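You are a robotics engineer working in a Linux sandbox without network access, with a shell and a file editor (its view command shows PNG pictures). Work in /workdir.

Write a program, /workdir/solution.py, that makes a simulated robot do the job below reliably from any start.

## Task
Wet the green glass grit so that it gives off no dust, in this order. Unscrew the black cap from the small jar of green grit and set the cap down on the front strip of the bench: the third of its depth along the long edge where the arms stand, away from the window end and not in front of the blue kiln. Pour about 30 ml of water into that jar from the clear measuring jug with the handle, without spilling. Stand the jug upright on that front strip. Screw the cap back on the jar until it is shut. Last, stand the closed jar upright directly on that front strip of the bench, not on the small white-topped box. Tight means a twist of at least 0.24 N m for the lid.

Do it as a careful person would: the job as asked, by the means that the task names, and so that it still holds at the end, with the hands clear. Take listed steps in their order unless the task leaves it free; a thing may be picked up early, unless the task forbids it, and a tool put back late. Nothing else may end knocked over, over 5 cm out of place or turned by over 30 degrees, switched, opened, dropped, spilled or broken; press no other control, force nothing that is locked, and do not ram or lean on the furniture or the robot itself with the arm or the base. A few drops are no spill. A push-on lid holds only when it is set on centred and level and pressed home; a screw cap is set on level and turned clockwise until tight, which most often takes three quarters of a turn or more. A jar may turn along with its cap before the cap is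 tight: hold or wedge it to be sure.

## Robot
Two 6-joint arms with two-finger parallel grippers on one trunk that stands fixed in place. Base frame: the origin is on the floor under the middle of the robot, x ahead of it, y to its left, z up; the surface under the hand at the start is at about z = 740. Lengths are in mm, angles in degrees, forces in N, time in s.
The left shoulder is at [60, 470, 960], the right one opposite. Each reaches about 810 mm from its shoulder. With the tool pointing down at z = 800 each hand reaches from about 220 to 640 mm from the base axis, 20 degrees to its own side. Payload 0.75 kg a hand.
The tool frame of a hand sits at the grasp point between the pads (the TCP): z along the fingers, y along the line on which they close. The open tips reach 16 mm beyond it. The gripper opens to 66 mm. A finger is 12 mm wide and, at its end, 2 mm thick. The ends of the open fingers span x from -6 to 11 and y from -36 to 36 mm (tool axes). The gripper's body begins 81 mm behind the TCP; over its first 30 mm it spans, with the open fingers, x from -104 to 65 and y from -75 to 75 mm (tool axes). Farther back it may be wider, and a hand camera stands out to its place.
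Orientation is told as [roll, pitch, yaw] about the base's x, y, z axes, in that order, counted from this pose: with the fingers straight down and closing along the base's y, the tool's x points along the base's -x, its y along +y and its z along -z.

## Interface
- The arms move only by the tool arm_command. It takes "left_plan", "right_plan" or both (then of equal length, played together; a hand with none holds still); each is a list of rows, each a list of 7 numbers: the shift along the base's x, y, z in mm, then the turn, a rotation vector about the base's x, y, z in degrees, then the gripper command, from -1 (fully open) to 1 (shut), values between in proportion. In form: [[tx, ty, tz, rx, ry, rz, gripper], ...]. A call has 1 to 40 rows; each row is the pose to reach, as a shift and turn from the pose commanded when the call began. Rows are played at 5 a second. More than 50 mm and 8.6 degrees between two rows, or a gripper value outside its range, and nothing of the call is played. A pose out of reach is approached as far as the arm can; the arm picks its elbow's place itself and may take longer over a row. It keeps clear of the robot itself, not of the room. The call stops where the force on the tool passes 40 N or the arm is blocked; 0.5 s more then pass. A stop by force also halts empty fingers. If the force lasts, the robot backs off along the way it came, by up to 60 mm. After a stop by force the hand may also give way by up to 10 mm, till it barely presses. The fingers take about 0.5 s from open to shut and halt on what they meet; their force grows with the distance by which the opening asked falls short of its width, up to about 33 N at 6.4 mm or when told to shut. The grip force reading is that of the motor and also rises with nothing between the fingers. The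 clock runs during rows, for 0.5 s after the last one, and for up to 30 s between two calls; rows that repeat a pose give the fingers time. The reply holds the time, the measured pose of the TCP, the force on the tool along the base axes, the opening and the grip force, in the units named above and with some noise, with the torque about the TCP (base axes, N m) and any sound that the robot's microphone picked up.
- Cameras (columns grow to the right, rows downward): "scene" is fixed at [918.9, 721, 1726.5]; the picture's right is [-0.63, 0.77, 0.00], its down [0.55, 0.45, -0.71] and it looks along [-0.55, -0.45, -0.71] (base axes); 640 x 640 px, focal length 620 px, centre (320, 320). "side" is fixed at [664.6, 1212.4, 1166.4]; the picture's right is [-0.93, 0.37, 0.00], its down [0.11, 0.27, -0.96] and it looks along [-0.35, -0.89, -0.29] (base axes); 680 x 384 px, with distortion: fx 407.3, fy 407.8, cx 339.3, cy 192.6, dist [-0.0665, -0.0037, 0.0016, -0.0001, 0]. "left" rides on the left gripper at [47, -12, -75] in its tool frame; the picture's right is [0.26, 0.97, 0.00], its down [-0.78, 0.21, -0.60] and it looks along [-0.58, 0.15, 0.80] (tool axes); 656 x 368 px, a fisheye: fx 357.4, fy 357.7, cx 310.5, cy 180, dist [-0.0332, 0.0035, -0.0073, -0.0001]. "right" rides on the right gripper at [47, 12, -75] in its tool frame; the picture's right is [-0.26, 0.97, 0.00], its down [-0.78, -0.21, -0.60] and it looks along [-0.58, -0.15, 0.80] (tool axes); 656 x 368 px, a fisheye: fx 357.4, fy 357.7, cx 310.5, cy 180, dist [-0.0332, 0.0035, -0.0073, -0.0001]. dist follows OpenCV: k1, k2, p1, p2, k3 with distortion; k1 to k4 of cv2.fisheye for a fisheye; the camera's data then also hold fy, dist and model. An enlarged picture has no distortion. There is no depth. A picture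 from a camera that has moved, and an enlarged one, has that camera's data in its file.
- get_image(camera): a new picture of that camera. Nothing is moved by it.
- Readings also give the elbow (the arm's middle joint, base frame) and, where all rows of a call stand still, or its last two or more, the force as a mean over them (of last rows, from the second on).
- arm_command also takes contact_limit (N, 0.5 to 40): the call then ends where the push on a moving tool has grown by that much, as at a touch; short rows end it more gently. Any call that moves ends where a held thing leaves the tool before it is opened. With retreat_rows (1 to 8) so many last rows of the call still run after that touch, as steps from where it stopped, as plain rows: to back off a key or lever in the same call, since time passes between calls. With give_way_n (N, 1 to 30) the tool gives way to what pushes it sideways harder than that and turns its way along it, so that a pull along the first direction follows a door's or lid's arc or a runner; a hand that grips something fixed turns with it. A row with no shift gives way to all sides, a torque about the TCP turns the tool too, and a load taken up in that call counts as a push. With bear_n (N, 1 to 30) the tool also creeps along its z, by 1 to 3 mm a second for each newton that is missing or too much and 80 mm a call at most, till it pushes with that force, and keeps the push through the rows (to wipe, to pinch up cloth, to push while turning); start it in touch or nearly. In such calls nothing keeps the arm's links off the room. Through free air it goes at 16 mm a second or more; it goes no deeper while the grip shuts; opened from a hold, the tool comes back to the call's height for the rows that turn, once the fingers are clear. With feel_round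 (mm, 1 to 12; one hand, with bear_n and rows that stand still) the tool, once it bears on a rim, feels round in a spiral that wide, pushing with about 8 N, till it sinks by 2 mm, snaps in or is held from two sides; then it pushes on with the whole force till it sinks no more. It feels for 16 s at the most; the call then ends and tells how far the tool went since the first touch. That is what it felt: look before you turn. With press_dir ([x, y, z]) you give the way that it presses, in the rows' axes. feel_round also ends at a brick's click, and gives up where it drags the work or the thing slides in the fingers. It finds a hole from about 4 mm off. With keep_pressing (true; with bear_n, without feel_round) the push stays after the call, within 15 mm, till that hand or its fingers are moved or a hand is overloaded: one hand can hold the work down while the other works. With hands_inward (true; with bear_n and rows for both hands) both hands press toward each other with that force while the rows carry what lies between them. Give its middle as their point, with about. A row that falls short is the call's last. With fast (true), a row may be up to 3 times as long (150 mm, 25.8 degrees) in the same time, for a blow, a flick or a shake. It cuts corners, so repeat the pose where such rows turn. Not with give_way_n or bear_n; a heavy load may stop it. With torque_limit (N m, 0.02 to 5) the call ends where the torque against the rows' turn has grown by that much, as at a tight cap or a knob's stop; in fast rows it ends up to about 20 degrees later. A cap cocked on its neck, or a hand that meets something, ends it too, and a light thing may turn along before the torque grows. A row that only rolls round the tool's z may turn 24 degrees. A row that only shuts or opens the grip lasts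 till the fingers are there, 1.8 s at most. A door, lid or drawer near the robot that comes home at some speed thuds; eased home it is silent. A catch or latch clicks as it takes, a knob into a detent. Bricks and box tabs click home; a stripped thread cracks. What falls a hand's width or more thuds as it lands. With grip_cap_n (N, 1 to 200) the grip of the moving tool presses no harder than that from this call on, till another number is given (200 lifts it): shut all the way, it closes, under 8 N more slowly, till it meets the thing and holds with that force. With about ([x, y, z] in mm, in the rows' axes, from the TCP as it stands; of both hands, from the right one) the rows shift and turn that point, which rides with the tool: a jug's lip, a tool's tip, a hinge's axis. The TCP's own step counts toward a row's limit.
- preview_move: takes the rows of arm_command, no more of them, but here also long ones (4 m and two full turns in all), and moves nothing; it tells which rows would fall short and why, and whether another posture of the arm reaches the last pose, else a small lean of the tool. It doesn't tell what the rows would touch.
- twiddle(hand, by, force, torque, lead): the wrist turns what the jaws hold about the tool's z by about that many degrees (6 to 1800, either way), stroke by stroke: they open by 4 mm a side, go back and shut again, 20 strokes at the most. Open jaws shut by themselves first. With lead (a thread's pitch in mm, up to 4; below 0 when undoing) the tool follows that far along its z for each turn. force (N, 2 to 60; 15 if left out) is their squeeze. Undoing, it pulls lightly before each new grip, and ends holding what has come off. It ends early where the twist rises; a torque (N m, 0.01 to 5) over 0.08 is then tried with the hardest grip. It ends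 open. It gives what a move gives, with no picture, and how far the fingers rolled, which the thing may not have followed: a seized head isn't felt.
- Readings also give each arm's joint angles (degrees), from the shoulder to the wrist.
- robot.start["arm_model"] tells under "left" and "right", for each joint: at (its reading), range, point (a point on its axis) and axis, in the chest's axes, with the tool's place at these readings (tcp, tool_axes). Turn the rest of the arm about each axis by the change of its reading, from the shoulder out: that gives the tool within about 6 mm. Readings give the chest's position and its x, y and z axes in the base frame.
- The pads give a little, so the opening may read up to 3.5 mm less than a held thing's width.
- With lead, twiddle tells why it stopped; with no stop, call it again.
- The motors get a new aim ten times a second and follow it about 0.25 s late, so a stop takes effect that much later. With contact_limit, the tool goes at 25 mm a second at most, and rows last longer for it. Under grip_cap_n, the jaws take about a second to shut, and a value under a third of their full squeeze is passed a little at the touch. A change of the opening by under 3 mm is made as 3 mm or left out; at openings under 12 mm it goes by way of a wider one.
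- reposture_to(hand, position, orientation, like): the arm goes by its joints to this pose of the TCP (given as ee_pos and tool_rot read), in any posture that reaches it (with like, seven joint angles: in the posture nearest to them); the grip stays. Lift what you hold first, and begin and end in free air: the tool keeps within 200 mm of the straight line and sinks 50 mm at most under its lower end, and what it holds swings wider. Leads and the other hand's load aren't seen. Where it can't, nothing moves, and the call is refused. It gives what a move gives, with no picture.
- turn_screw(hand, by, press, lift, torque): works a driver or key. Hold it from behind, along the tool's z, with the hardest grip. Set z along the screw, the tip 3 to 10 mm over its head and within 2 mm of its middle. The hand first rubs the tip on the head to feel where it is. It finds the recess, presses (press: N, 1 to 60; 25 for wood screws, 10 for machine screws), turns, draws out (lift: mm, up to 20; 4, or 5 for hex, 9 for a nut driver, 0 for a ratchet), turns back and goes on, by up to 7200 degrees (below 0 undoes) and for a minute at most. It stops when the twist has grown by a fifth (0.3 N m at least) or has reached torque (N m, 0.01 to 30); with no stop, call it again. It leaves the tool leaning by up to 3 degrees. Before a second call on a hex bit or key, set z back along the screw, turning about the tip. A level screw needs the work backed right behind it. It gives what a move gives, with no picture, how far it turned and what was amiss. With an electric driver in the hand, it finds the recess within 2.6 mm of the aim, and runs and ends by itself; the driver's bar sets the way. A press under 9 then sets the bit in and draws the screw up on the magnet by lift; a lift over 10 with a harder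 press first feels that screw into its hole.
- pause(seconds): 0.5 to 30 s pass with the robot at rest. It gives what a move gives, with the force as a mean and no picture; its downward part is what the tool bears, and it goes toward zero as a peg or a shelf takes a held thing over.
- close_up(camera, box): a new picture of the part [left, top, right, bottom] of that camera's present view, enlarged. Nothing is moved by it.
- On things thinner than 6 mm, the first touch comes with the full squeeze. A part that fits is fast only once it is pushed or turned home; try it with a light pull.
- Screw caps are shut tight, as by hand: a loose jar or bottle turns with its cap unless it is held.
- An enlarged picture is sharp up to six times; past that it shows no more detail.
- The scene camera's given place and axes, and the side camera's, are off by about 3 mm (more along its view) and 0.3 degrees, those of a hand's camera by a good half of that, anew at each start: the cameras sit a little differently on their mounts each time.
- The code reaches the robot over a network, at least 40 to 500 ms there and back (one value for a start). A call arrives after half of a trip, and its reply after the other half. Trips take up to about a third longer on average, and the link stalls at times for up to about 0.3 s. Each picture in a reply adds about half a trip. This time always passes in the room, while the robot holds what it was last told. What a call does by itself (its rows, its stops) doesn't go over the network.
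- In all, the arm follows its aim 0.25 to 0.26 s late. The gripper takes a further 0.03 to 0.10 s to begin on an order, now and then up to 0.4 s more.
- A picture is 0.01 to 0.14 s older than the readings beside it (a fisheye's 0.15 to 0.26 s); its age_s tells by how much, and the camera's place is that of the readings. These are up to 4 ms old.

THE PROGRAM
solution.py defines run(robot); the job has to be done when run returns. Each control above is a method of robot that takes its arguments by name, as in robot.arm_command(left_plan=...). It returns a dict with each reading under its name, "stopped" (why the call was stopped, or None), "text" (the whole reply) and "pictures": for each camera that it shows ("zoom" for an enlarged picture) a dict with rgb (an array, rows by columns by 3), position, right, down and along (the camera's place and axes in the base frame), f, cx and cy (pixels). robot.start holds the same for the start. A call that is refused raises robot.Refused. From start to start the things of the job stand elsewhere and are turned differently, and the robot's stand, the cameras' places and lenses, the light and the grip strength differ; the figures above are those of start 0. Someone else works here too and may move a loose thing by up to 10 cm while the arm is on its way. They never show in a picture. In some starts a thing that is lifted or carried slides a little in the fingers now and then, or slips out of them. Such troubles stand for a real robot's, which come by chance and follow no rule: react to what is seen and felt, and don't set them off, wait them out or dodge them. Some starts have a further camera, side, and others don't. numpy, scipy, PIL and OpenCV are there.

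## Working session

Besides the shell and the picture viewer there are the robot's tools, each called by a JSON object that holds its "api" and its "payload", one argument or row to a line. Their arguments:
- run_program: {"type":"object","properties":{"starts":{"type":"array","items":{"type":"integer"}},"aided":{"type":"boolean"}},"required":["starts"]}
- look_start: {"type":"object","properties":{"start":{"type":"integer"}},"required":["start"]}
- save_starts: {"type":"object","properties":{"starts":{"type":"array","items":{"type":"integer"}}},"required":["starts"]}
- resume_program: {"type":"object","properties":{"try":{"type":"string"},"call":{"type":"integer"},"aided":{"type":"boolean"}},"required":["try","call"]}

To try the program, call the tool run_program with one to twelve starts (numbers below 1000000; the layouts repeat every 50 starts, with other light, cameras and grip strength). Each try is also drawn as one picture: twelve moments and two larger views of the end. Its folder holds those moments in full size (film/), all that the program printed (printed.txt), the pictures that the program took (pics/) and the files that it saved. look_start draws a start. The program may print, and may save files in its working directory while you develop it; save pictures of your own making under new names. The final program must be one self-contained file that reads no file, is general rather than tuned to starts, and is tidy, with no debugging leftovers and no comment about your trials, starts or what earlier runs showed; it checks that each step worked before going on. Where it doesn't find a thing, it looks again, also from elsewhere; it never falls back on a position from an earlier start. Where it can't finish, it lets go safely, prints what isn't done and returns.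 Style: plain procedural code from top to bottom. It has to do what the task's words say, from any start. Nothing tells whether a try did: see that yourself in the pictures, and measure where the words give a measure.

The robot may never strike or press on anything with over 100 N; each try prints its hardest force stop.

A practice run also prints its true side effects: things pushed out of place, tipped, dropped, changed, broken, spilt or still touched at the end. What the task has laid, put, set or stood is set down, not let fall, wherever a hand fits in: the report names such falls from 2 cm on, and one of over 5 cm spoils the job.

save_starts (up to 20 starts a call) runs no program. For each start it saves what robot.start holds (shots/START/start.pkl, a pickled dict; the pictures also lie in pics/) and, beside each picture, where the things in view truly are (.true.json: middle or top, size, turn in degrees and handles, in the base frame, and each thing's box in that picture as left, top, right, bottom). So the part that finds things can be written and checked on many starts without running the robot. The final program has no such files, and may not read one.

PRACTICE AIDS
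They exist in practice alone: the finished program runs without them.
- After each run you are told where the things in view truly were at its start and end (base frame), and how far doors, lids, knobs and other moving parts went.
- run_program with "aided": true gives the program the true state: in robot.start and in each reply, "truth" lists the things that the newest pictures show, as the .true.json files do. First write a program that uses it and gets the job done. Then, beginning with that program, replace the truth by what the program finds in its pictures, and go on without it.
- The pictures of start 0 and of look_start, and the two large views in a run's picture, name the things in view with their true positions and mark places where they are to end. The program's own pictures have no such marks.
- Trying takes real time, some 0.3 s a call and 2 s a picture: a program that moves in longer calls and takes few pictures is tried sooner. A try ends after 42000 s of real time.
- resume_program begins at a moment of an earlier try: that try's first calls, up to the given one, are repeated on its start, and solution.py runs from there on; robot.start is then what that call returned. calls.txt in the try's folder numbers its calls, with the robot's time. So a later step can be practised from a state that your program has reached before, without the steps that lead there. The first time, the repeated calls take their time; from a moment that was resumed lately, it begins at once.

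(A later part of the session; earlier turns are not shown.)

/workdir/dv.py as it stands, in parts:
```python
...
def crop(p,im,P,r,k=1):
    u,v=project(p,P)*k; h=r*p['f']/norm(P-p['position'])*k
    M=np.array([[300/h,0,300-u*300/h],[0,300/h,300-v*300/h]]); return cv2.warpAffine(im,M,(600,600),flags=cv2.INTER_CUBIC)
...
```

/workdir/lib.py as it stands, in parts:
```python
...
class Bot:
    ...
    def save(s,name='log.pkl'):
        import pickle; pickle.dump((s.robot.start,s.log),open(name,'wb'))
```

View /workdir/view/chk2.png

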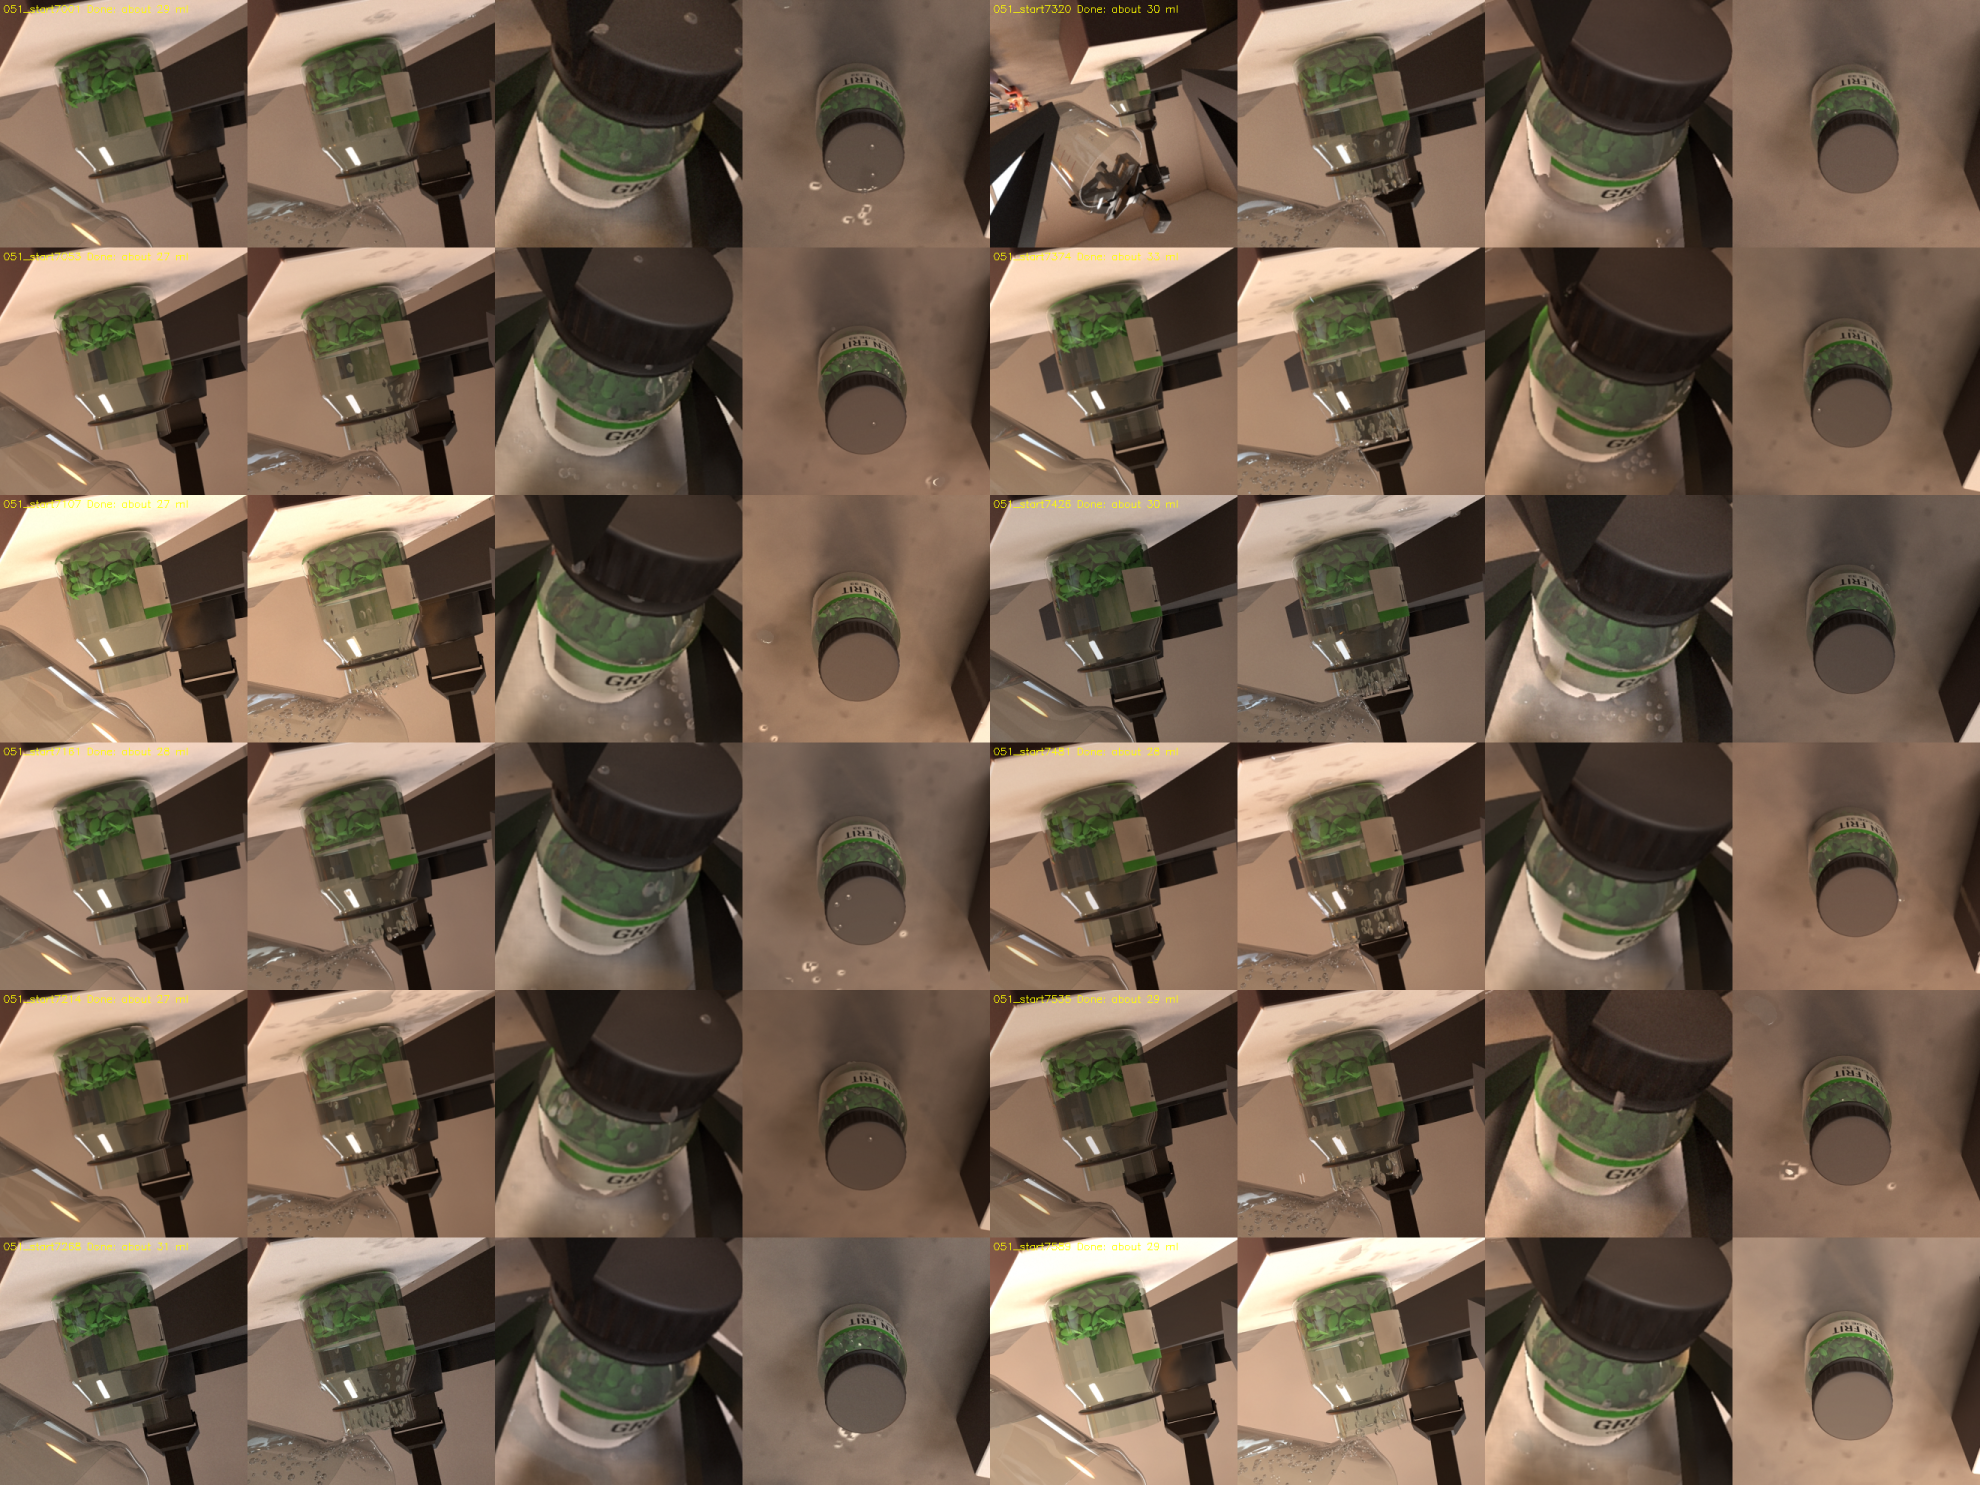

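{"api": "run_program", "payload": {
  "starts": [40,41,42,43,44,45,46,47,48,49]
}}

```text
start 40: the program ran to its end; ended at 386 s after 226 calls; force stops 0; side effects: none; picture: runs/052_start40/film.png
truly, at the start (base frame, mm): green frit jar middle [380.0, -100.0, 842.0], turned -90.0 degrees; lid middle [380.0, -100.0, 876.0], turned -90.0 degrees; bench front strip top [400.0, 200.0, 740.0], turned -90.0 degrees; measuring jug middle [340.0, 168.0, 812.0], turned -117.0 degrees; dark lens box middle [380.0, -100.0, 773.0], turned -90.0 degrees; lighter button middle [555.0, 287.0, 761.0], slid to -0.0 (shut 0.0, open 6.0); ultraviolet lamp slider middle [555.0, 21.0, 769.0], slid to -0.0 (shut 0.0, open 8.0); spark lighter middle [555.0, 257.0, 750.0], turned -90.0 degrees; ultraviolet hand lamp middle [555.0, 23.0, 754.0], turned -90.0 degrees
truly, at the end (base frame, mm): green frit jar middle [391.0, -266.0, 776.0], turned -106.0 degrees; lid middle [391.0, -266.0, 810.0], turned -13.0 degrees; bench front strip top [400.0, 200.0, 740.0], turned -90.0 degrees; measuring jug middle [439.0, 173.0, 812.0], turned 60.0 degrees; lighter button middle [555.0, 287.0, 761.0], slid to -0.0 (shut 0.0, open 6.0); spark lighter middle [555.0, 257.0, 750.0], turned -90.0 degrees; dark lens box middle [380.0, -99.0, 773.0], turned -90.0 degrees; glass mashing tweezers middle [600.0, 275.0, 748.0], turned -90.0 degrees; tweezer arm middle [612.0, 253.0, 748.0], turned to -0.0 degrees (shut 0.0, open 5.0); coral base on its handle middle [574.0, 591.0, 767.0], turned -90.0 degrees; tungsten pick middle [645.0, 290.0, 747.0], turned -90.0 degrees; scrap glass tin middle [600.0, -285.0, 770.0], turned -90.0 degrees
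truly, parts that move: lighter button slides from 0 (shut) to 6 (open) mm: -0 at the start, -0 to -0 on the way, -0 at the end; ultraviolet lamp slider slides from 0 (shut) to 8 (open) mm: -0 at the start, -0 to -0 on the way, -0 at the end; tweezer arm turns from 0 (shut) to 5 (open) degrees: -0 at the start, -0 to -0 on the way, -0 at the end; kiln door turns from 0 (shut) to 92 (open) degrees: 0 at the start, 0 to 0 on the way, 0 at the end; kiln rod flap turns from 0 (shut) to 120 (open) degrees: -0 at the start, -0 to -0 on the way, -0 at the end; top drawer slides from 0 (shut) to 290 (open) mm: 0 at the start, 0 to 0 on the way, 0 at the end
Done: about 31 ml of water are in the jar, and it is shut.

start 41: the program ran to its end; ended at 406 s after 225 calls; force stops 0; side effects: none; picture: runs/052_start41/film.png
truly, at the start (base frame, mm): green frit jar middle [330.0, -200.0, 842.0], turned -90.0 degrees; lid middle [330.0, -200.0, 876.0], turned -90.0 degrees; bench front strip top [350.0, 100.0, 740.0], turned -90.0 degrees; measuring jug middle [306.0, 35.0, 812.0], turned -151.0 degrees; dark lens box middle [330.0, -200.0, 773.0], turned -90.0 degrees; lid middle [585.0, -195.0, 810.0], turned -90.0 degrees; ultraviolet lamp slider middle [505.0, -79.0, 769.0], slid to -0.0 (shut 0.0, open 8.0); quench jar middle [575.0, -280.0, 790.0], turned -90.0 degrees; scrap glass tin middle [550.0, -385.0, 770.0], turned -90.0 degrees; ultraviolet hand lamp middle [505.0, -77.0, 754.0], turned -90.0 degrees; lighter button middle [505.0, 187.0, 761.0], slid to -0.0 (shut 0.0, open 6.0); coral rod end middle [558.0, -385.0, 747.0], turned -84.0 degrees; coral frit jar middle [585.0, -195.0, 776.0], turned -90.0 degrees; lid middle [600.0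, -130.0, 810.0], turned -90.0 degrees; white rod end middle [574.0, -385.0, 747.0], turned -76.0 degrees; spark lighter middle [505.0, 157.0, 750.0], turned -90.0 degrees
truly, at the end (base frame, mm): green frit jar middle [341.0, -367.0, 776.0], turned -114.0 degrees; lid middle [341.0, -367.0, 810.0], turned -19.0 degrees; bench front strip top [350.0, 100.0, 740.0], turned -90.0 degrees; measuring jug middle [399.0, 108.0, 812.0], turned 63.0 degrees; lighter button middle [505.0, 187.0, 761.0], slid to -0.0 (shut 0.0, open 6.0); spark lighter middle [505.0, 157.0, 750.0], turned -90.0 degrees; coral base on its handle middle [524.0, 491.0, 767.0], turned -90.0 degrees; dark lens box middle [330.0, -200.0, 773.0], turned -90.0 degrees; glass mashing tweezers middle [550.0, 175.0, 748.0], turned -90.0 degrees; tungsten pick middle [595.0, 190.0, 747.0], turned -90.0 degrees; tweezer arm middle [562.0, 153.0, 748.0], turned to -0.0 degrees (shut 0.0, open 5.0); graphite reamer middle [625.0, 187.0, 749.0], turned -90.0 degrees
truly, parts that move: ultraviolet lamp slider slides from 0 (shut) to 8 (open) mm: -0 at the start, -0 to -0 on the way, -0 at the end; lighter button slides from 0 (shut) to 6 (open) mm: -0 at the start, -0 to -0 on the way, -0 at the end; tweezer arm turns from 0 (shut) to 5 (open) degrees: -0 at the start, -0 to -0 on the way, -0 at the end; kiln door turns from 0 (shut) to 92 (open) degrees: 0 at the start, 0 to 0 on the way, 0 at the end; kiln rod flap turns from 0 (shut) to 120 (open) degrees: -0 at the start, -0 to -0 on the way, -0 at the end; top drawer slides from 0 (shut) to 290 (open) mm: 0 at the start, 0 to 0 on the way, 0 at the end
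Done: about 29 ml of water are in the jar, and it is shut.

start 42: the program ran to its end; ended at 384 s after 218 calls; force stops 0; side effects: none; picture: runs/052_start42/film.png
truly, at the start (base frame, mm): green frit jar middle [380.0, -150.0, 842.0], turned -90.0 degrees; lid middle [380.0, -150.0, 876.0], turned -90.0 degrees; bench front strip top [400.0, 150.0, 740.0], turned -90.0 degrees; measuring jug middle [341.0, 123.0, 812.0], turned 115.0 degrees; dark lens box middle [380.0, -150.0, 773.0], turned -90.0 degrees; ultraviolet lamp slider middle [555.0, -29.0, 769.0], slid to -0.0 (shut 0.0, open 8.0); ultraviolet hand lamp middle [555.0, -27.0, 754.0], turned -90.0 degrees
truly, at the end (base frame, mm): green frit jar middle [391.0, -317.0, 776.0], turned -111.0 degrees; lid middle [391.0, -317.0, 810.0], turned -15.0 degrees; bench front strip top [400.0, 150.0, 740.0], turned -90.0 degrees; measuring jug middle [434.0, 180.0, 812.0], turned 71.0 degrees; lighter button middle [555.0, 237.0, 761.0], slid to -0.0 (shut 0.0, open 6.0); spark lighter middle [555.0, 207.0, 750.0], turned -90.0 degrees; dark lens box middle [380.0, -150.0, 773.0], turned -90.0 degrees; coral base on its handle middle [574.0, 541.0, 767.0], turned -90.0 degrees; glass mashing tweezers middle [600.0, 225.0, 748.0], turned -90.0 degrees; tweezer arm middle [612.0, 203.0, 748.0], turned to -0.0 degrees (shut 0.0, open 5.0); tungsten pick middle [645.0, 240.0, 747.0], turned -90.0 degrees; scrap glass tin middle [600.0, -335.0, 770.0], turned -90.0 degrees
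truly, parts that move: ultraviolet lamp slider slides from 0 (shut) to 8 (open) mm: -0 at the start, -0 to -0 on the way, -0 at the end; lighter button slides from 0 (shut) to 6 (open) mm: -0 at the start, -0 to -0 on the way, -0 at the end; tweezer arm turns from 0 (shut) to 5 (open) degrees: -0 at the start, -0 to -0 on the way, -0 at the end; kiln door turns from 0 (shut) to 92 (open) degrees: 0 at the start, 0 to 0 on the way, 0 at the end; kiln rod flap turns from 0 (shut) to 120 (open) degrees: -0 at the start, -0 to -0 on the way, -0 at the end; top drawer slides from 0 (shut) to 290 (open) mm: 0 at the start, 0 to 0 on the way, 0 at the end
Done: about 32 ml of water are in the jar, and it is shut.

start 43: the program ran to its end; ended at 388 s after 216 calls; force stops 0; side effects: none; picture: runs/052_start43/film.png
truly, at the start (base frame, mm): green frit jar middle [380.0, -100.0, 842.0], turned -90.0 degrees; lid middle [380.0, -100.0, 876.0], turned -90.0 degrees; bench front strip top [400.0, 200.0, 740.0], turned -90.0 degrees; measuring jug middle [382.0, 105.0, 812.0], turned 101.0 degrees; dark lens box middle [380.0, -100.0, 773.0], turned -90.0 degrees; ultraviolet lamp slider middle [555.0, 21.0, 769.0], slid to -0.0 (shut 0.0, open 8.0); ultraviolet hand lamp middle [555.0, 23.0, 754.0], turned -90.0 degrees; lid middle [635.0, -95.0, 810.0], turned -90.0 degrees
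truly, at the end (base frame, mm): green frit jar middle [395.0, -266.0, 776.0], turned -105.0 degrees; lid middle [395.0, -266.0, 810.0], turned -12.0 degrees; bench front strip top [400.0, 200.0, 740.0], turned -90.0 degrees; measuring jug middle [435.0, 181.0, 812.0], turned 70.0 degrees; lighter button middle [555.0, 287.0, 761.0], slid to -0.0 (shut 0.0, open 6.0); spark lighter middle [555.0, 257.0, 750.0], turned -90.0 degrees; dark lens box middle [380.0, -100.0, 773.0], turned -90.0 degrees; glass mashing tweezers middle [600.0, 275.0, 748.0], turned -90.0 degrees; tweezer arm middle [612.0, 253.0, 748.0], turned to -0.0 degrees (shut 0.0, open 5.0); coral base on its handle middle [574.0, 591.0, 767.0], turned -90.0 degrees; tungsten pick middle [645.0, 290.0, 747.0], turned -90.0 degrees; cobalt rod end middle [576.0, -285.0, 747.0], turned -100.0 degrees; scrap glass tin middle [600.0, -285.0, 770.0], turned -90.0 degrees; sea green rod end middle [592.0, -285.0, 747.0], turned -92.0 degrees
truly, parts that move: ultraviolet lamp slider slides from 0 (shut) to 8 (open) mm: -0 at the start, -0 to -0 on the way, -0 at the end; lighter button slides from 0 (shut) to 6 (open) mm: -0 at the start, -0 to -0 on the way, -0 at the end; tweezer arm turns from 0 (shut) to 5 (open) degrees: -0 at the start, -0 to -0 on the way, -0 at the end; kiln rod flap turns from 0 (shut) to 120 (open) degrees: -0 at the start, -0 to -0 on the way, -0 at the end; kiln door turns from 0 (shut) to 92 (open) degrees: 0 at the start, 0 to 0 on the way, 0 at the end
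Done: about 31 ml of water are in the jar, and it is shut.

start 44: the program ran to its end; ended at 437 s after 223 calls; force stops 0; side effects: none; picture: runs/052_start44/film.png
truly, at the start (base frame, mm): green frit jar middle [380.0, -200.0, 842.0], turned -90.0 degrees; lid middle [380.0, -200.0, 876.0], turned -90.0 degrees; bench front strip top [400.0, 100.0, 740.0], turned -90.0 degrees; measuring jug middle [351.0, 163.0, 812.0], turned 117.0 degrees; dark lens box middle [380.0, -200.0, 773.0], turned -90.0 degrees; ultraviolet lamp slider middle [555.0, -79.0, 769.0], slid to -0.0 (shut 0.0, open 8.0); ultraviolet hand lamp middle [555.0, -77.0, 754.0], turned -90.0 degrees; lighter button middle [555.0, 187.0, 761.0], slid to -0.0 (shut 0.0, open 6.0)
truly, at the end (base frame, mm): green frit jar middle [390.0, -367.0, 776.0], turned -110.0 degrees; lid middle [390.0, -367.0, 810.0], turned -20.0 degrees; bench front strip top [400.0, 100.0, 740.0], turned -90.0 degrees; measuring jug middle [439.0, 180.0, 812.0], turned 69.0 degrees; dark lens box middle [380.0, -200.0, 773.0], turned -90.0 degrees; lighter button middle [555.0, 187.0, 761.0], slid to -0.0 (shut 0.0, open 6.0); spark lighter middle [555.0, 158.0, 750.0], turned -90.0 degrees; coral base on its handle middle [574.0, 491.0, 767.0], turned -90.0 degrees; glass mashing tweezers middle [600.0, 175.0, 748.0], turned -90.0 degrees; tungsten pick middle [645.0, 190.0, 747.0], turned -90.0 degrees; tweezer arm middle [612.0, 153.0, 748.0], turned to -0.0 degrees (shut 0.0, open 5.0)
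truly, parts that move: ultraviolet lamp slider slides from 0 (shut) to 8 (open) mm: -0 at the start, -0 to -0 on the way, -0 at the end; lighter button slides from 0 (shut) to 6 (open) mm: -0 at the start, -0 to -0 on the way, -0 at the end; tweezer arm turns from 0 (shut) to 5 (open) degrees: -0 at the start, -0 to -0 on the way, -0 at the end; kiln door turns from 0 (shut) to 92 (open) degrees: 0 at the start, 0 to 0 on the way, 0 at the end; kiln rod flap turns from 0 (shut) to 120 (open) degrees: -0 at the start, -0 to -0 on the way, -0 at the end; top drawer slides from 0 (shut) to 290 (open) mm: 0 at the start, 0 to 0 on the way, 0 at the end
Done: about 32 ml of water are in the jar, and it is shut.

start 45: the program ran to its end; ended at 396 s after 234 calls; force stops 0; side effects: none; picture: runs/052_start45/film.png
truly, at the start (base frame, mm): green frit jar middle [430.0, -200.0, 842.0], turned -90.0 degrees; lid middle [430.0, -200.0, 876.0], turned -90.0 degrees; bench front strip top [450.0, 100.0, 740.0], turned -90.0 degrees; measuring jug middle [396.0, 40.0, 812.0], turned 100.0 degrees; dark lens box middle [430.0, -200.0, 773.0], turned -90.0 degrees
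truly, at the end (base frame, mm): green frit jar middle [438.0, -368.0, 776.0], turned -109.0 degrees; lid middle [438.0, -368.0, 810.0], turned -12.0 degrees; bench front strip top [450.0, 100.0, 740.0], turned -90.0 degrees; measuring jug middle [486.0, 259.0, 812.0], turned 74.0 degrees; dark lens box middle [430.0, -199.0, 773.0], turned -90.0 degrees; lighter button middle [605.0, 187.0, 761.0], slid to -0.0 (shut 0.0, open 6.0); spark lighter middle [605.0, 158.0, 750.0], turned -90.0 degrees; coral base on its handle middle [624.0, 491.0, 767.0], turned -90.0 degrees; cobalt rod end middle [626.0, -385.0, 747.0], turned -100.0 degrees; scrap glass tin middle [650.0, -385.0, 770.0], turned -90.0 degrees
truly, parts that move: ultraviolet lamp slider slides from 0 (shut) to 8 (open) mm: -0 at the start, -0 to -0 on the way, -0 at the end; lighter button slides from 0 (shut) to 6 (open) mm: -0 at the start, -0 to -0 on the way, -0 at the end; tweezer arm turns from 0 (shut) to 5 (open) degrees: -0 at the start, -0 to -0 on the way, -0 at the end; kiln rod flap turns from 0 (shut) to 120 (open) degrees: -0 at the start, -0 to -0 on the way, -0 at the end; kiln door turns from 0 (shut) to 92 (open) degrees: 0 at the start, 0 to 0 on the way, 0 at the end
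Done: about 32 ml of water are in the jar, and it is shut.

start 46: the program ran to its end; ended at 442 s after 245 calls; force stops 0; side effects: none; picture: runs/052_start46/film.png
truly, at the start (base frame, mm): green frit jar middle [380.0, -100.0, 842.0], turned -90.0 degrees; lid middle [380.0, -100.0, 876.0], turned -90.0 degrees; bench front strip top [400.0, 200.0, 740.0], turned -90.0 degrees; measuring jug middle [354.0, 178.0, 812.0], turned -70.0 degrees; dark lens box middle [380.0, -100.0, 773.0], turned -90.0 degrees; ultraviolet lamp slider middle [555.0, 21.0, 769.0], slid to -0.0 (shut 0.0, open 8.0); ultraviolet hand lamp middle [555.0, 23.0, 754.0], turned -90.0 degrees
truly, at the end (base frame, mm): green frit jar middle [390.0, -268.0, 776.0], turned -103.0 degrees; lid middle [390.0, -268.0, 810.0], turned -16.0 degrees; bench front strip top [400.0, 200.0, 740.0], turned -90.0 degrees; measuring jug middle [429.0, 184.0, 812.0], turned 69.0 degrees; lighter button middle [555.0, 287.0, 761.0], slid to -0.0 (shut 0.0, open 6.0); spark lighter middle [555.0, 258.0, 750.0], turned -90.0 degrees; dark lens box middle [380.0, -100.0, 773.0], turned -90.0 degrees; glass mashing tweezers middle [600.0, 275.0, 748.0], turned -90.0 degrees; tweezer arm middle [612.0, 253.0, 748.0], turned to -0.0 degrees (shut 0.0, open 5.0); coral base on its handle middle [574.0, 591.0, 767.0], turned -90.0 degrees; tungsten pick middle [645.0, 290.0, 747.0], turned -90.0 degrees; scrap glass tin middle [600.0, -285.0, 770.0], turned -90.0 degrees
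truly, parts that move: ultraviolet lamp slider slides from 0 (shut) to 8 (open) mm: -0 at the start, -0 to -0 on the way, -0 at the end; lighter button slides from 0 (shut) to 6 (open) mm: -0 at the start, -0 to -0 on the way, -0 at the end; tweezer arm turns from 0 (shut) to 5 (open) degrees: -0 at the start, -0 to -0 on the way, -0 at the end; kiln door turns from 0 (shut) to 92 (open) degrees: 0 at the start, 0 to 0 on the way, 0 at the end; kiln rod flap turns from 0 (shut) to 120 (open) degrees: -0 at the start, -0 to -0 on the way, -0 at the end; top drawer slides from 0 (shut) to 290 (open) mm: 0 at the start, 0 to 0 on the way, 0 at the end
Done: about 35 ml of water are in the jar, and it is shut.

start 47: the program ran to its end; ended at 397 s after 222 calls; force stops 0; side effects: none; picture: runs/052_start47/film.png
truly, at the start (base frame, mm): green frit jar middle [430.0, -200.0, 842.0], turned -90.0 degrees; lid middle [430.0, -200.0, 876.0], turned -90.0 degrees; bench front strip top [450.0, 100.0, 740.0], turned -90.0 degrees; measuring jug middle [446.0, 24.0, 812.0], turned 113.0 degrees; dark lens box middle [430.0, -200.0, 773.0], turned -90.0 degrees; lid middle [685.0, -195.0, 810.0], turned -90.0 degrees; ultraviolet lamp slider middle [605.0, -79.0, 769.0], slid to -0.0 (shut 0.0, open 8.0)
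truly, at the end (base frame, mm): green frit jar middle [444.0, -367.0, 776.0], turned -109.0 degrees; lid middle [444.0, -367.0, 810.0], turned -19.0 degrees; bench front strip top [450.0, 100.0, 740.0], turned -90.0 degrees; measuring jug middle [491.0, 254.0, 812.0], turned 72.0 degrees; dark lens box middle [430.0, -200.0, 773.0], turned -90.0 degrees; lighter button middle [605.0, 187.0, 761.0], slid to -0.0 (shut 0.0, open 6.0); spark lighter middle [605.0, 158.0, 750.0], turned -90.0 degrees; coral base on its handle middle [624.0, 491.0, 767.0], turned -90.0 degrees; cobalt rod end middle [626.0, -385.0, 747.0], turned -100.0 degrees
truly, parts that move: ultraviolet lamp slider slides from 0 (shut) to 8 (open) mm: -0 at the start, -0 to -0 on the way, -0 at the end; lighter button slides from 0 (shut) to 6 (open) mm: -0 at the start, -0 to -0 on the way, -0 at the end; tweezer arm turns from 0 (shut) to 5 (open) degrees: -0 at the start, -0 to -0 on the way, -0 at the end; kiln rod flap turns from 0 (shut) to 120 (open) degrees: -0 at the start, -0 to -0 on the way, -0 at the end; kiln door turns from 0 (shut) to 92 (open) degrees: 0 at the start, 0 to 0 on the way, 0 at the end
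Done: about 32 ml of water are in the jar, and it is shut.

start 48: the program ran to its end; ended at 405 s after 227 calls; force stops 0; side effects: none; picture: runs/052_start48/film.png
truly, at the start (base frame, mm): green frit jar middle [380.0, -100.0, 842.0], turned -90.0 degrees; lid middle [380.0, -100.0, 876.0], turned -90.0 degrees; bench front strip top [400.0, 200.0, 740.0], turned -90.0 degrees; measuring jug middle [348.0, 224.0, 812.0], turned -159.0 degrees; dark lens box middle [380.0, -100.0, 773.0], turned -90.0 degrees; ultraviolet lamp slider middle [555.0, 21.0, 769.0], slid to -0.0 (shut 0.0, open 8.0); ultraviolet hand lamp middle [555.0, 23.0, 754.0], turned -90.0 degrees; lid middle [635.0, -95.0, 810.0], turned -90.0 degrees
truly, at the end (base frame, mm): green frit jar middle [387.0, -265.0, 776.0], turned -109.0 degrees; lid middle [387.0, -265.0, 810.0], turned -9.0 degrees; bench front strip top [400.0, 200.0, 740.0], turned -90.0 degrees; measuring jug middle [445.0, 187.0, 812.0], turned 61.0 degrees; lighter button middle [555.0, 287.0, 761.0], slid to -0.0 (shut 0.0, open 6.0); spark lighter middle [555.0, 257.0, 750.0], turned -90.0 degrees; dark lens box middle [380.0, -100.0, 773.0], turned -90.0 degrees; glass mashing tweezers middle [600.0, 275.0, 748.0], turned -90.0 degrees; tweezer arm middle [612.0, 253.0, 748.0], turned to -0.0 degrees (shut 0.0, open 5.0); coral base on its handle middle [574.0, 591.0, 767.0], turned -90.0 degrees; tungsten pick middle [645.0, 290.0, 747.0], turned -90.0 degrees; scrap glass tin middle [600.0, -285.0, 770.0], turned -90.0 degrees
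truly, parts that move: ultraviolet lamp slider slides from 0 (shut) to 8 (open) mm: -0 at the start, -0 to -0 on the way, -0 at the end; lighter button slides from 0 (shut) to 6 (open) mm: -0 at the start, -0 to -0 on the way, -0 at the end; tweezer arm turns from 0 (shut) to 5 (open) degrees: -0 at the start, -0 to -0 on the way, -0 at the end; kiln door turns from 0 (shut) to 92 (open) degrees: 0 at the start, 0 to 0 on the way, 0 at the end; kiln rod flap turns from 0 (shut) to 120 (open) degrees: -0 at the start, -0 to -0 on the way, -0 at the end; top drawer slides from 0 (shut) to 290 (open) mm: 0 at the start, 0 to 0 on the way, 0 at the end
Done: about 32 ml of water are in the jar, and it is shut.

start 49: the program ran to its end; ended at 438 s after 250 calls; force stops 0; side effects: none; picture: runs/052_start49/film.png
truly, at the start (base frame, mm): green frit jar middle [430.0, -200.0, 842.0], turned -90.0 degrees; lid middle [430.0, -200.0, 876.0], turned -90.0 degrees; bench front strip top [450.0, 100.0, 740.0], turned -90.0 degrees; measuring jug middle [467.0, 100.0, 812.0], turned 47.0 degrees; dark lens box middle [430.0, -200.0, 773.0], turned -90.0 degrees; lid middle [685.0, -195.0, 810.0], turned -90.0 degrees
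truly, at the end (base frame, mm): green frit jar middle [440.0, -361.0, 776.0], turned -106.0 degrees; lid middle [440.0, -361.0, 810.0], turned -20.0 degrees; bench front strip top [450.0, 100.0, 740.0], turned -90.0 degrees; measuring jug middle [487.0, 259.0, 812.0], turned 82.0 degrees; dark lens box middle [430.0, -199.0, 773.0], turned -90.0 degrees; lighter button middle [605.0, 187.0, 761.0], slid to -0.0 (shut 0.0, open 6.0); spark lighter middle [605.0, 158.0, 750.0], turned -90.0 degrees; coral base on its handle middle [624.0, 491.0, 767.0], turned -90.0 degrees; cobalt rod end middle [626.0, -385.0, 747.0], turned -100.0 degrees
truly, parts that move: ultraviolet lamp slider slides from 0 (shut) to 8 (open) mm: -0 at the start, -0 to -0 on the way, -0 at the end; lighter button slides from 0 (shut) to 6 (open) mm: -0 at the start, -0 to -0 on the way, -0 at the end; tweezer arm turns from 0 (shut) to 5 (open) degrees: -0 at the start, -0 to -0 on the way, -0 at the end; kiln door turns from 0 (shut) to 92 (open) degrees: 0 at the start, 0 to 0 on the way, 0 at the end
Done: about 27 ml of water are in the jar, and it is shut.
```

```bash
cd /workdir; cmp solution.py final_051.py && echo same; cat chk.py; python3 chk.py 052; python3 -c "
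from PIL import Image
im=Image.open('view/chk.png'); print(im.size)
w,h=im.size
o=Image.new('RGB',(2*w,h//2))
o.paste(im.crop((0,0,w,h//2)),(0,0)); o.paste(im.crop((0,h//2,w,h)),(w,0)); o.save('view/chk2.png'); print(o.size)
"; ls runs | grep 052
```

```text
same
import sys,glob,json,cv2,numpy as np
rows=[]
dirs=[d for a in sys.argv[1:] for d in sorted(glob.glob('runs/%s*'%a))]
for d in dirs:
    calls=[l.split() for l in open(d+'/calls.txt') if l.strip()]
    pics=sorted(p for p in glob.glob(d+'/pics/*.png') if '/000_' not in p)
    shots=[c for c in calls if c[3] in('get_image','close_up')]
    assert len(shots)==len(pics),(len(shots),len(pics))
    at={int(c[0]):p for c,p in zip(shots,pics)}
    kind={int(c[0]):c[3] for c in calls}; t={int(c[0]):float(c[1]) for c in calls}
    gauges=[n for n in at if kind[n]=='close_up' and kind.get(n-1)=='arm_command' and 1.0<t[n]-t[n-1]<2.2]
    first=gauges[0]; dry=first-2
    left=[p for p in pics if p.endswith('left.png')][-1]
    ims=[]
    for p in (at[dry],at[gauges[-1]],left,pics[-1]):
        im=cv2.imread(p)
        if p.endswith('left.png'): im=im[20:340,150:470]
        ims.append(cv2.resize(im,(330,330),interpolation=cv2.INTER_AREA))
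    cv2.putText(ims[0],d[5:]+' '+open(d+'/printed.txt').read().strip().split('\n')[-1][:18],(4,16),0,.45,(0,255,255),1)
    rows.append(np.hstack(ims))
cv2.imwrite('view/chk.png',np.vstack(rows))
(1320, 3300)
(2640, 1650)
052_start40
052_start41
052_start42
052_start43
052_start44
052_start45
052_start46
052_start47
052_start48
052_start49
```

View /workdir/view/chk2.png

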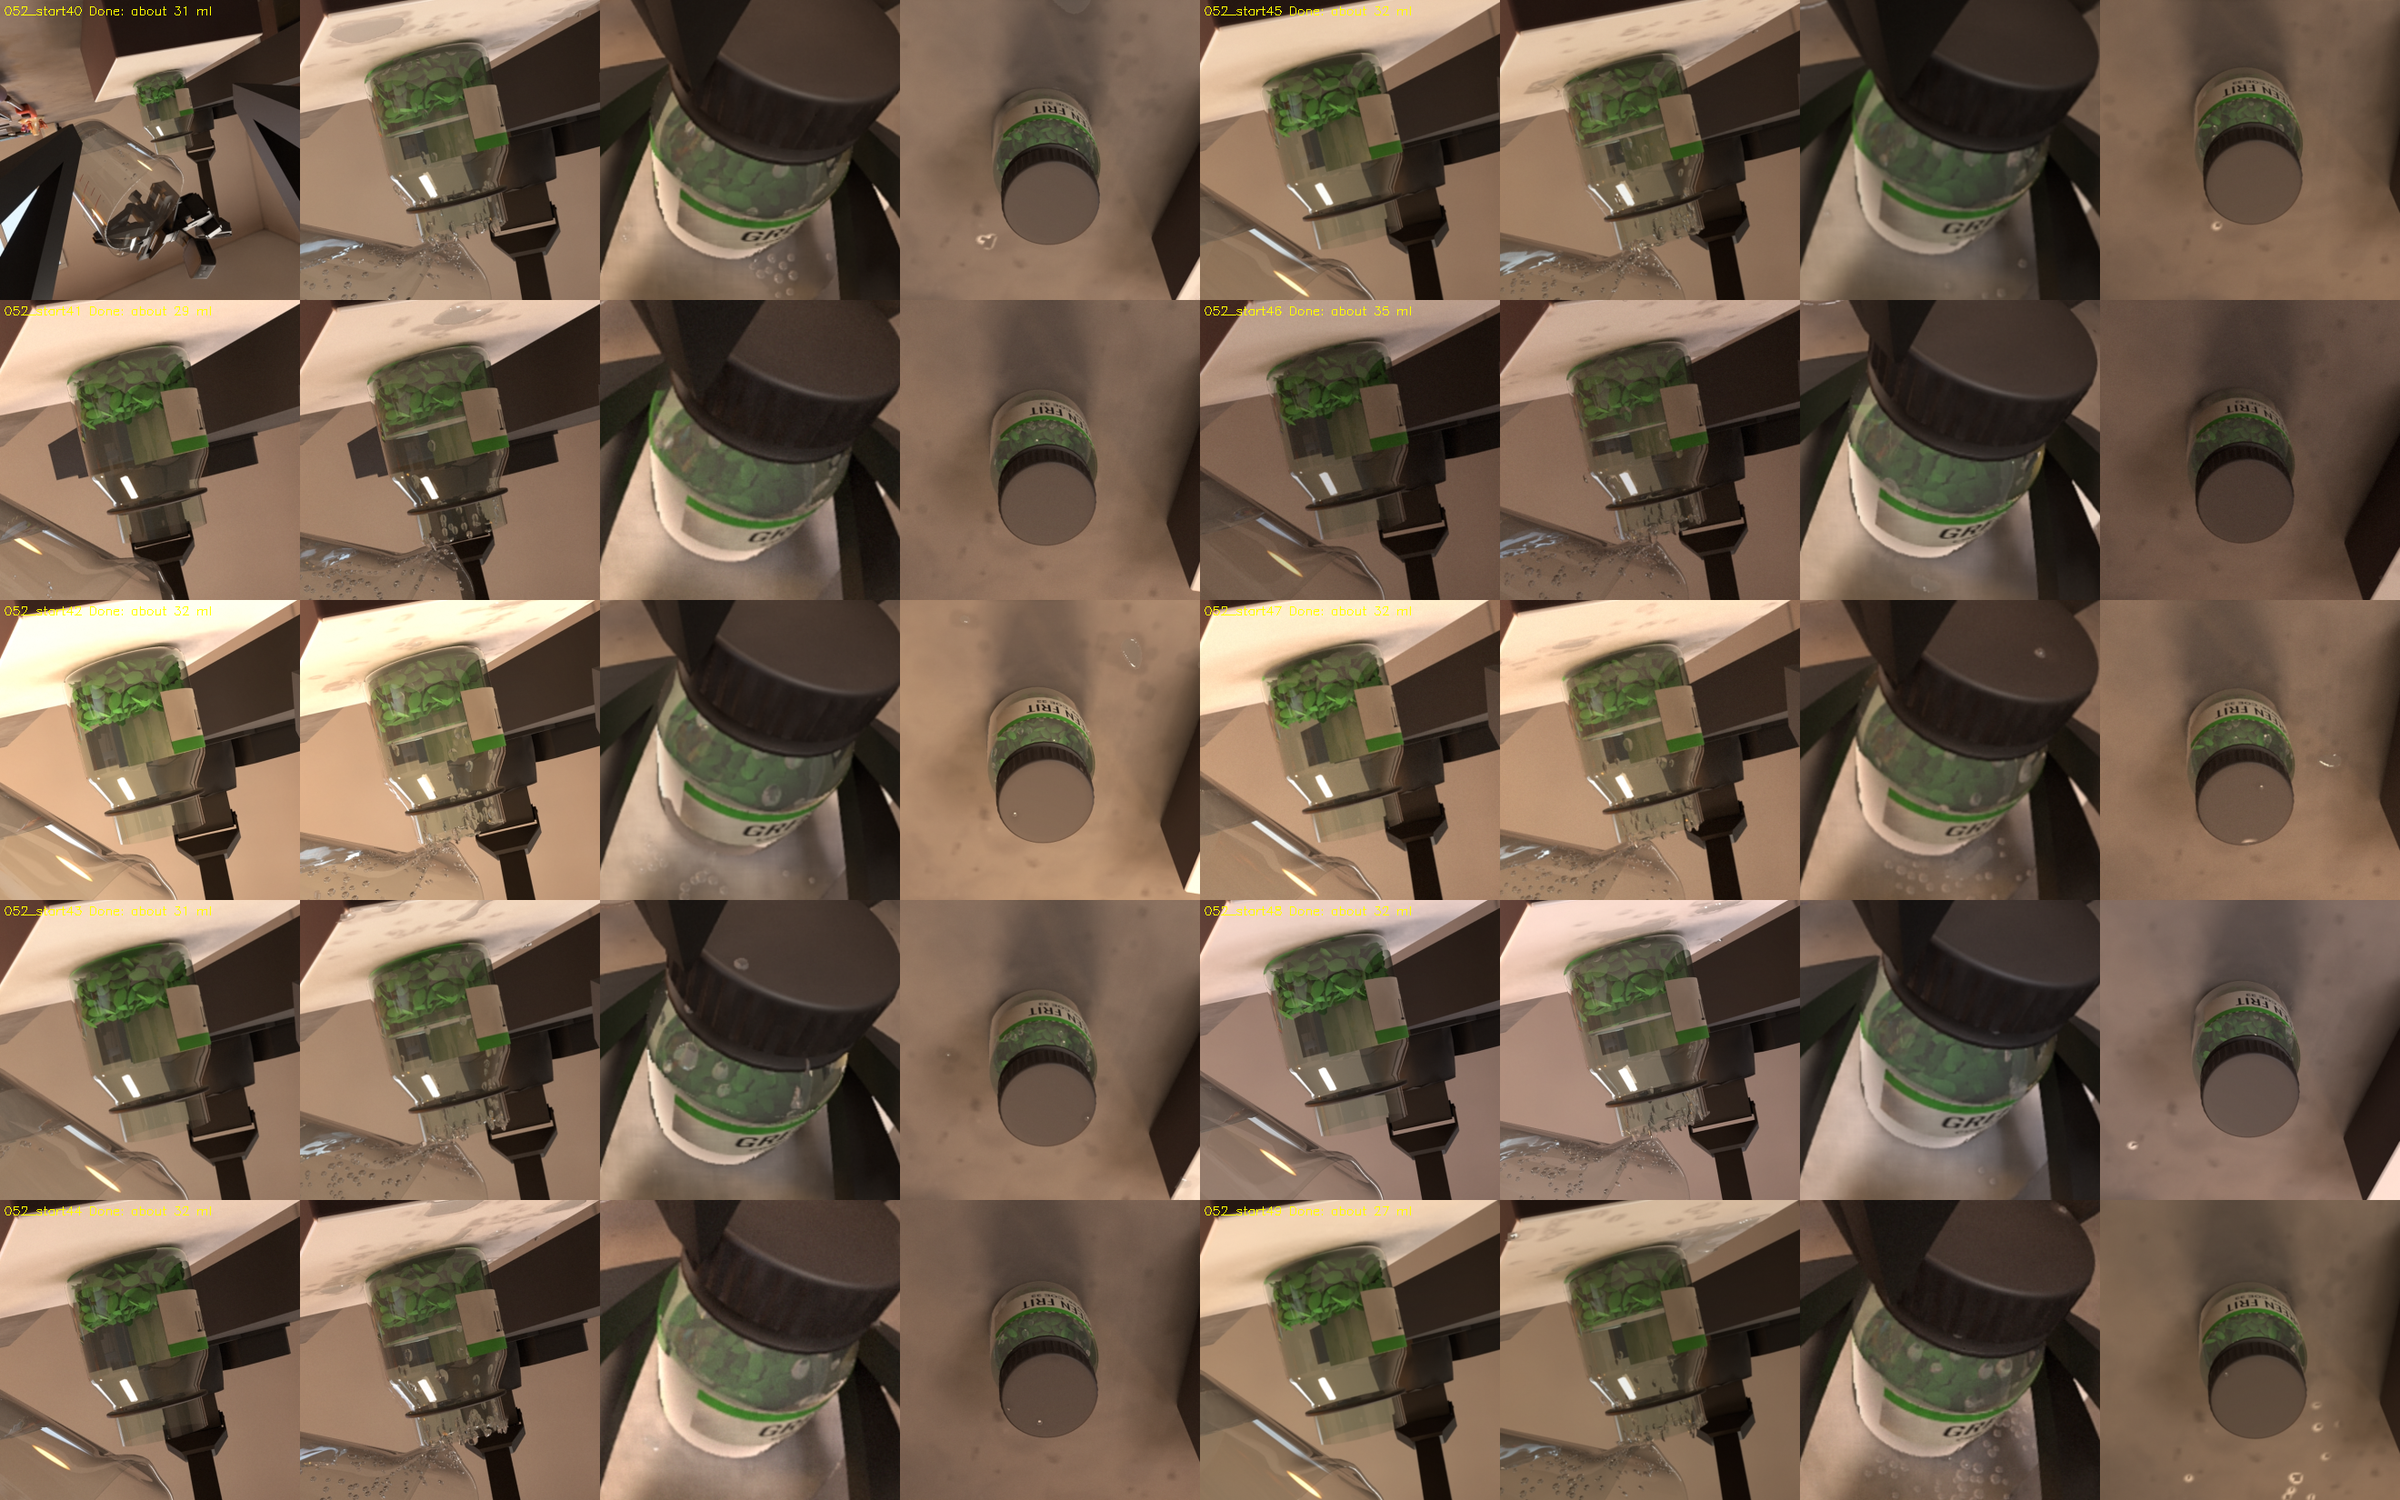

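```bash
cd /workdir; for d in runs/052*; do echo "== $d"; cat $d/printed.txt; done; ls runs/052_start40
```

```text
== runs/052_start40
Done: about 31 ml of water are in the jar, and it is shut.
== runs/052_start41
Done: about 29 ml of water are in the jar, and it is shut.
== runs/052_start42
Done: about 32 ml of water are in the jar, and it is shut.
== runs/052_start43
Done: about 31 ml of water are in the jar, and it is shut.
== runs/052_start44
Done: about 32 ml of water are in the jar, and it is shut.
== runs/052_start45
Done: about 32 ml of water are in the jar, and it is shut.
== runs/052_start46
Done: about 35 ml of water are in the jar, and it is shut.
== runs/052_start47
Done: about 32 ml of water are in the jar, and it is shut.
== runs/052_start48
Done: about 32 ml of water are in the jar, and it is shut.
== runs/052_start49
Done: about 27 ml of water are in the jar, and it is shut.
calls.txt
film
film.png
pics
printed.txt
solution.py
```

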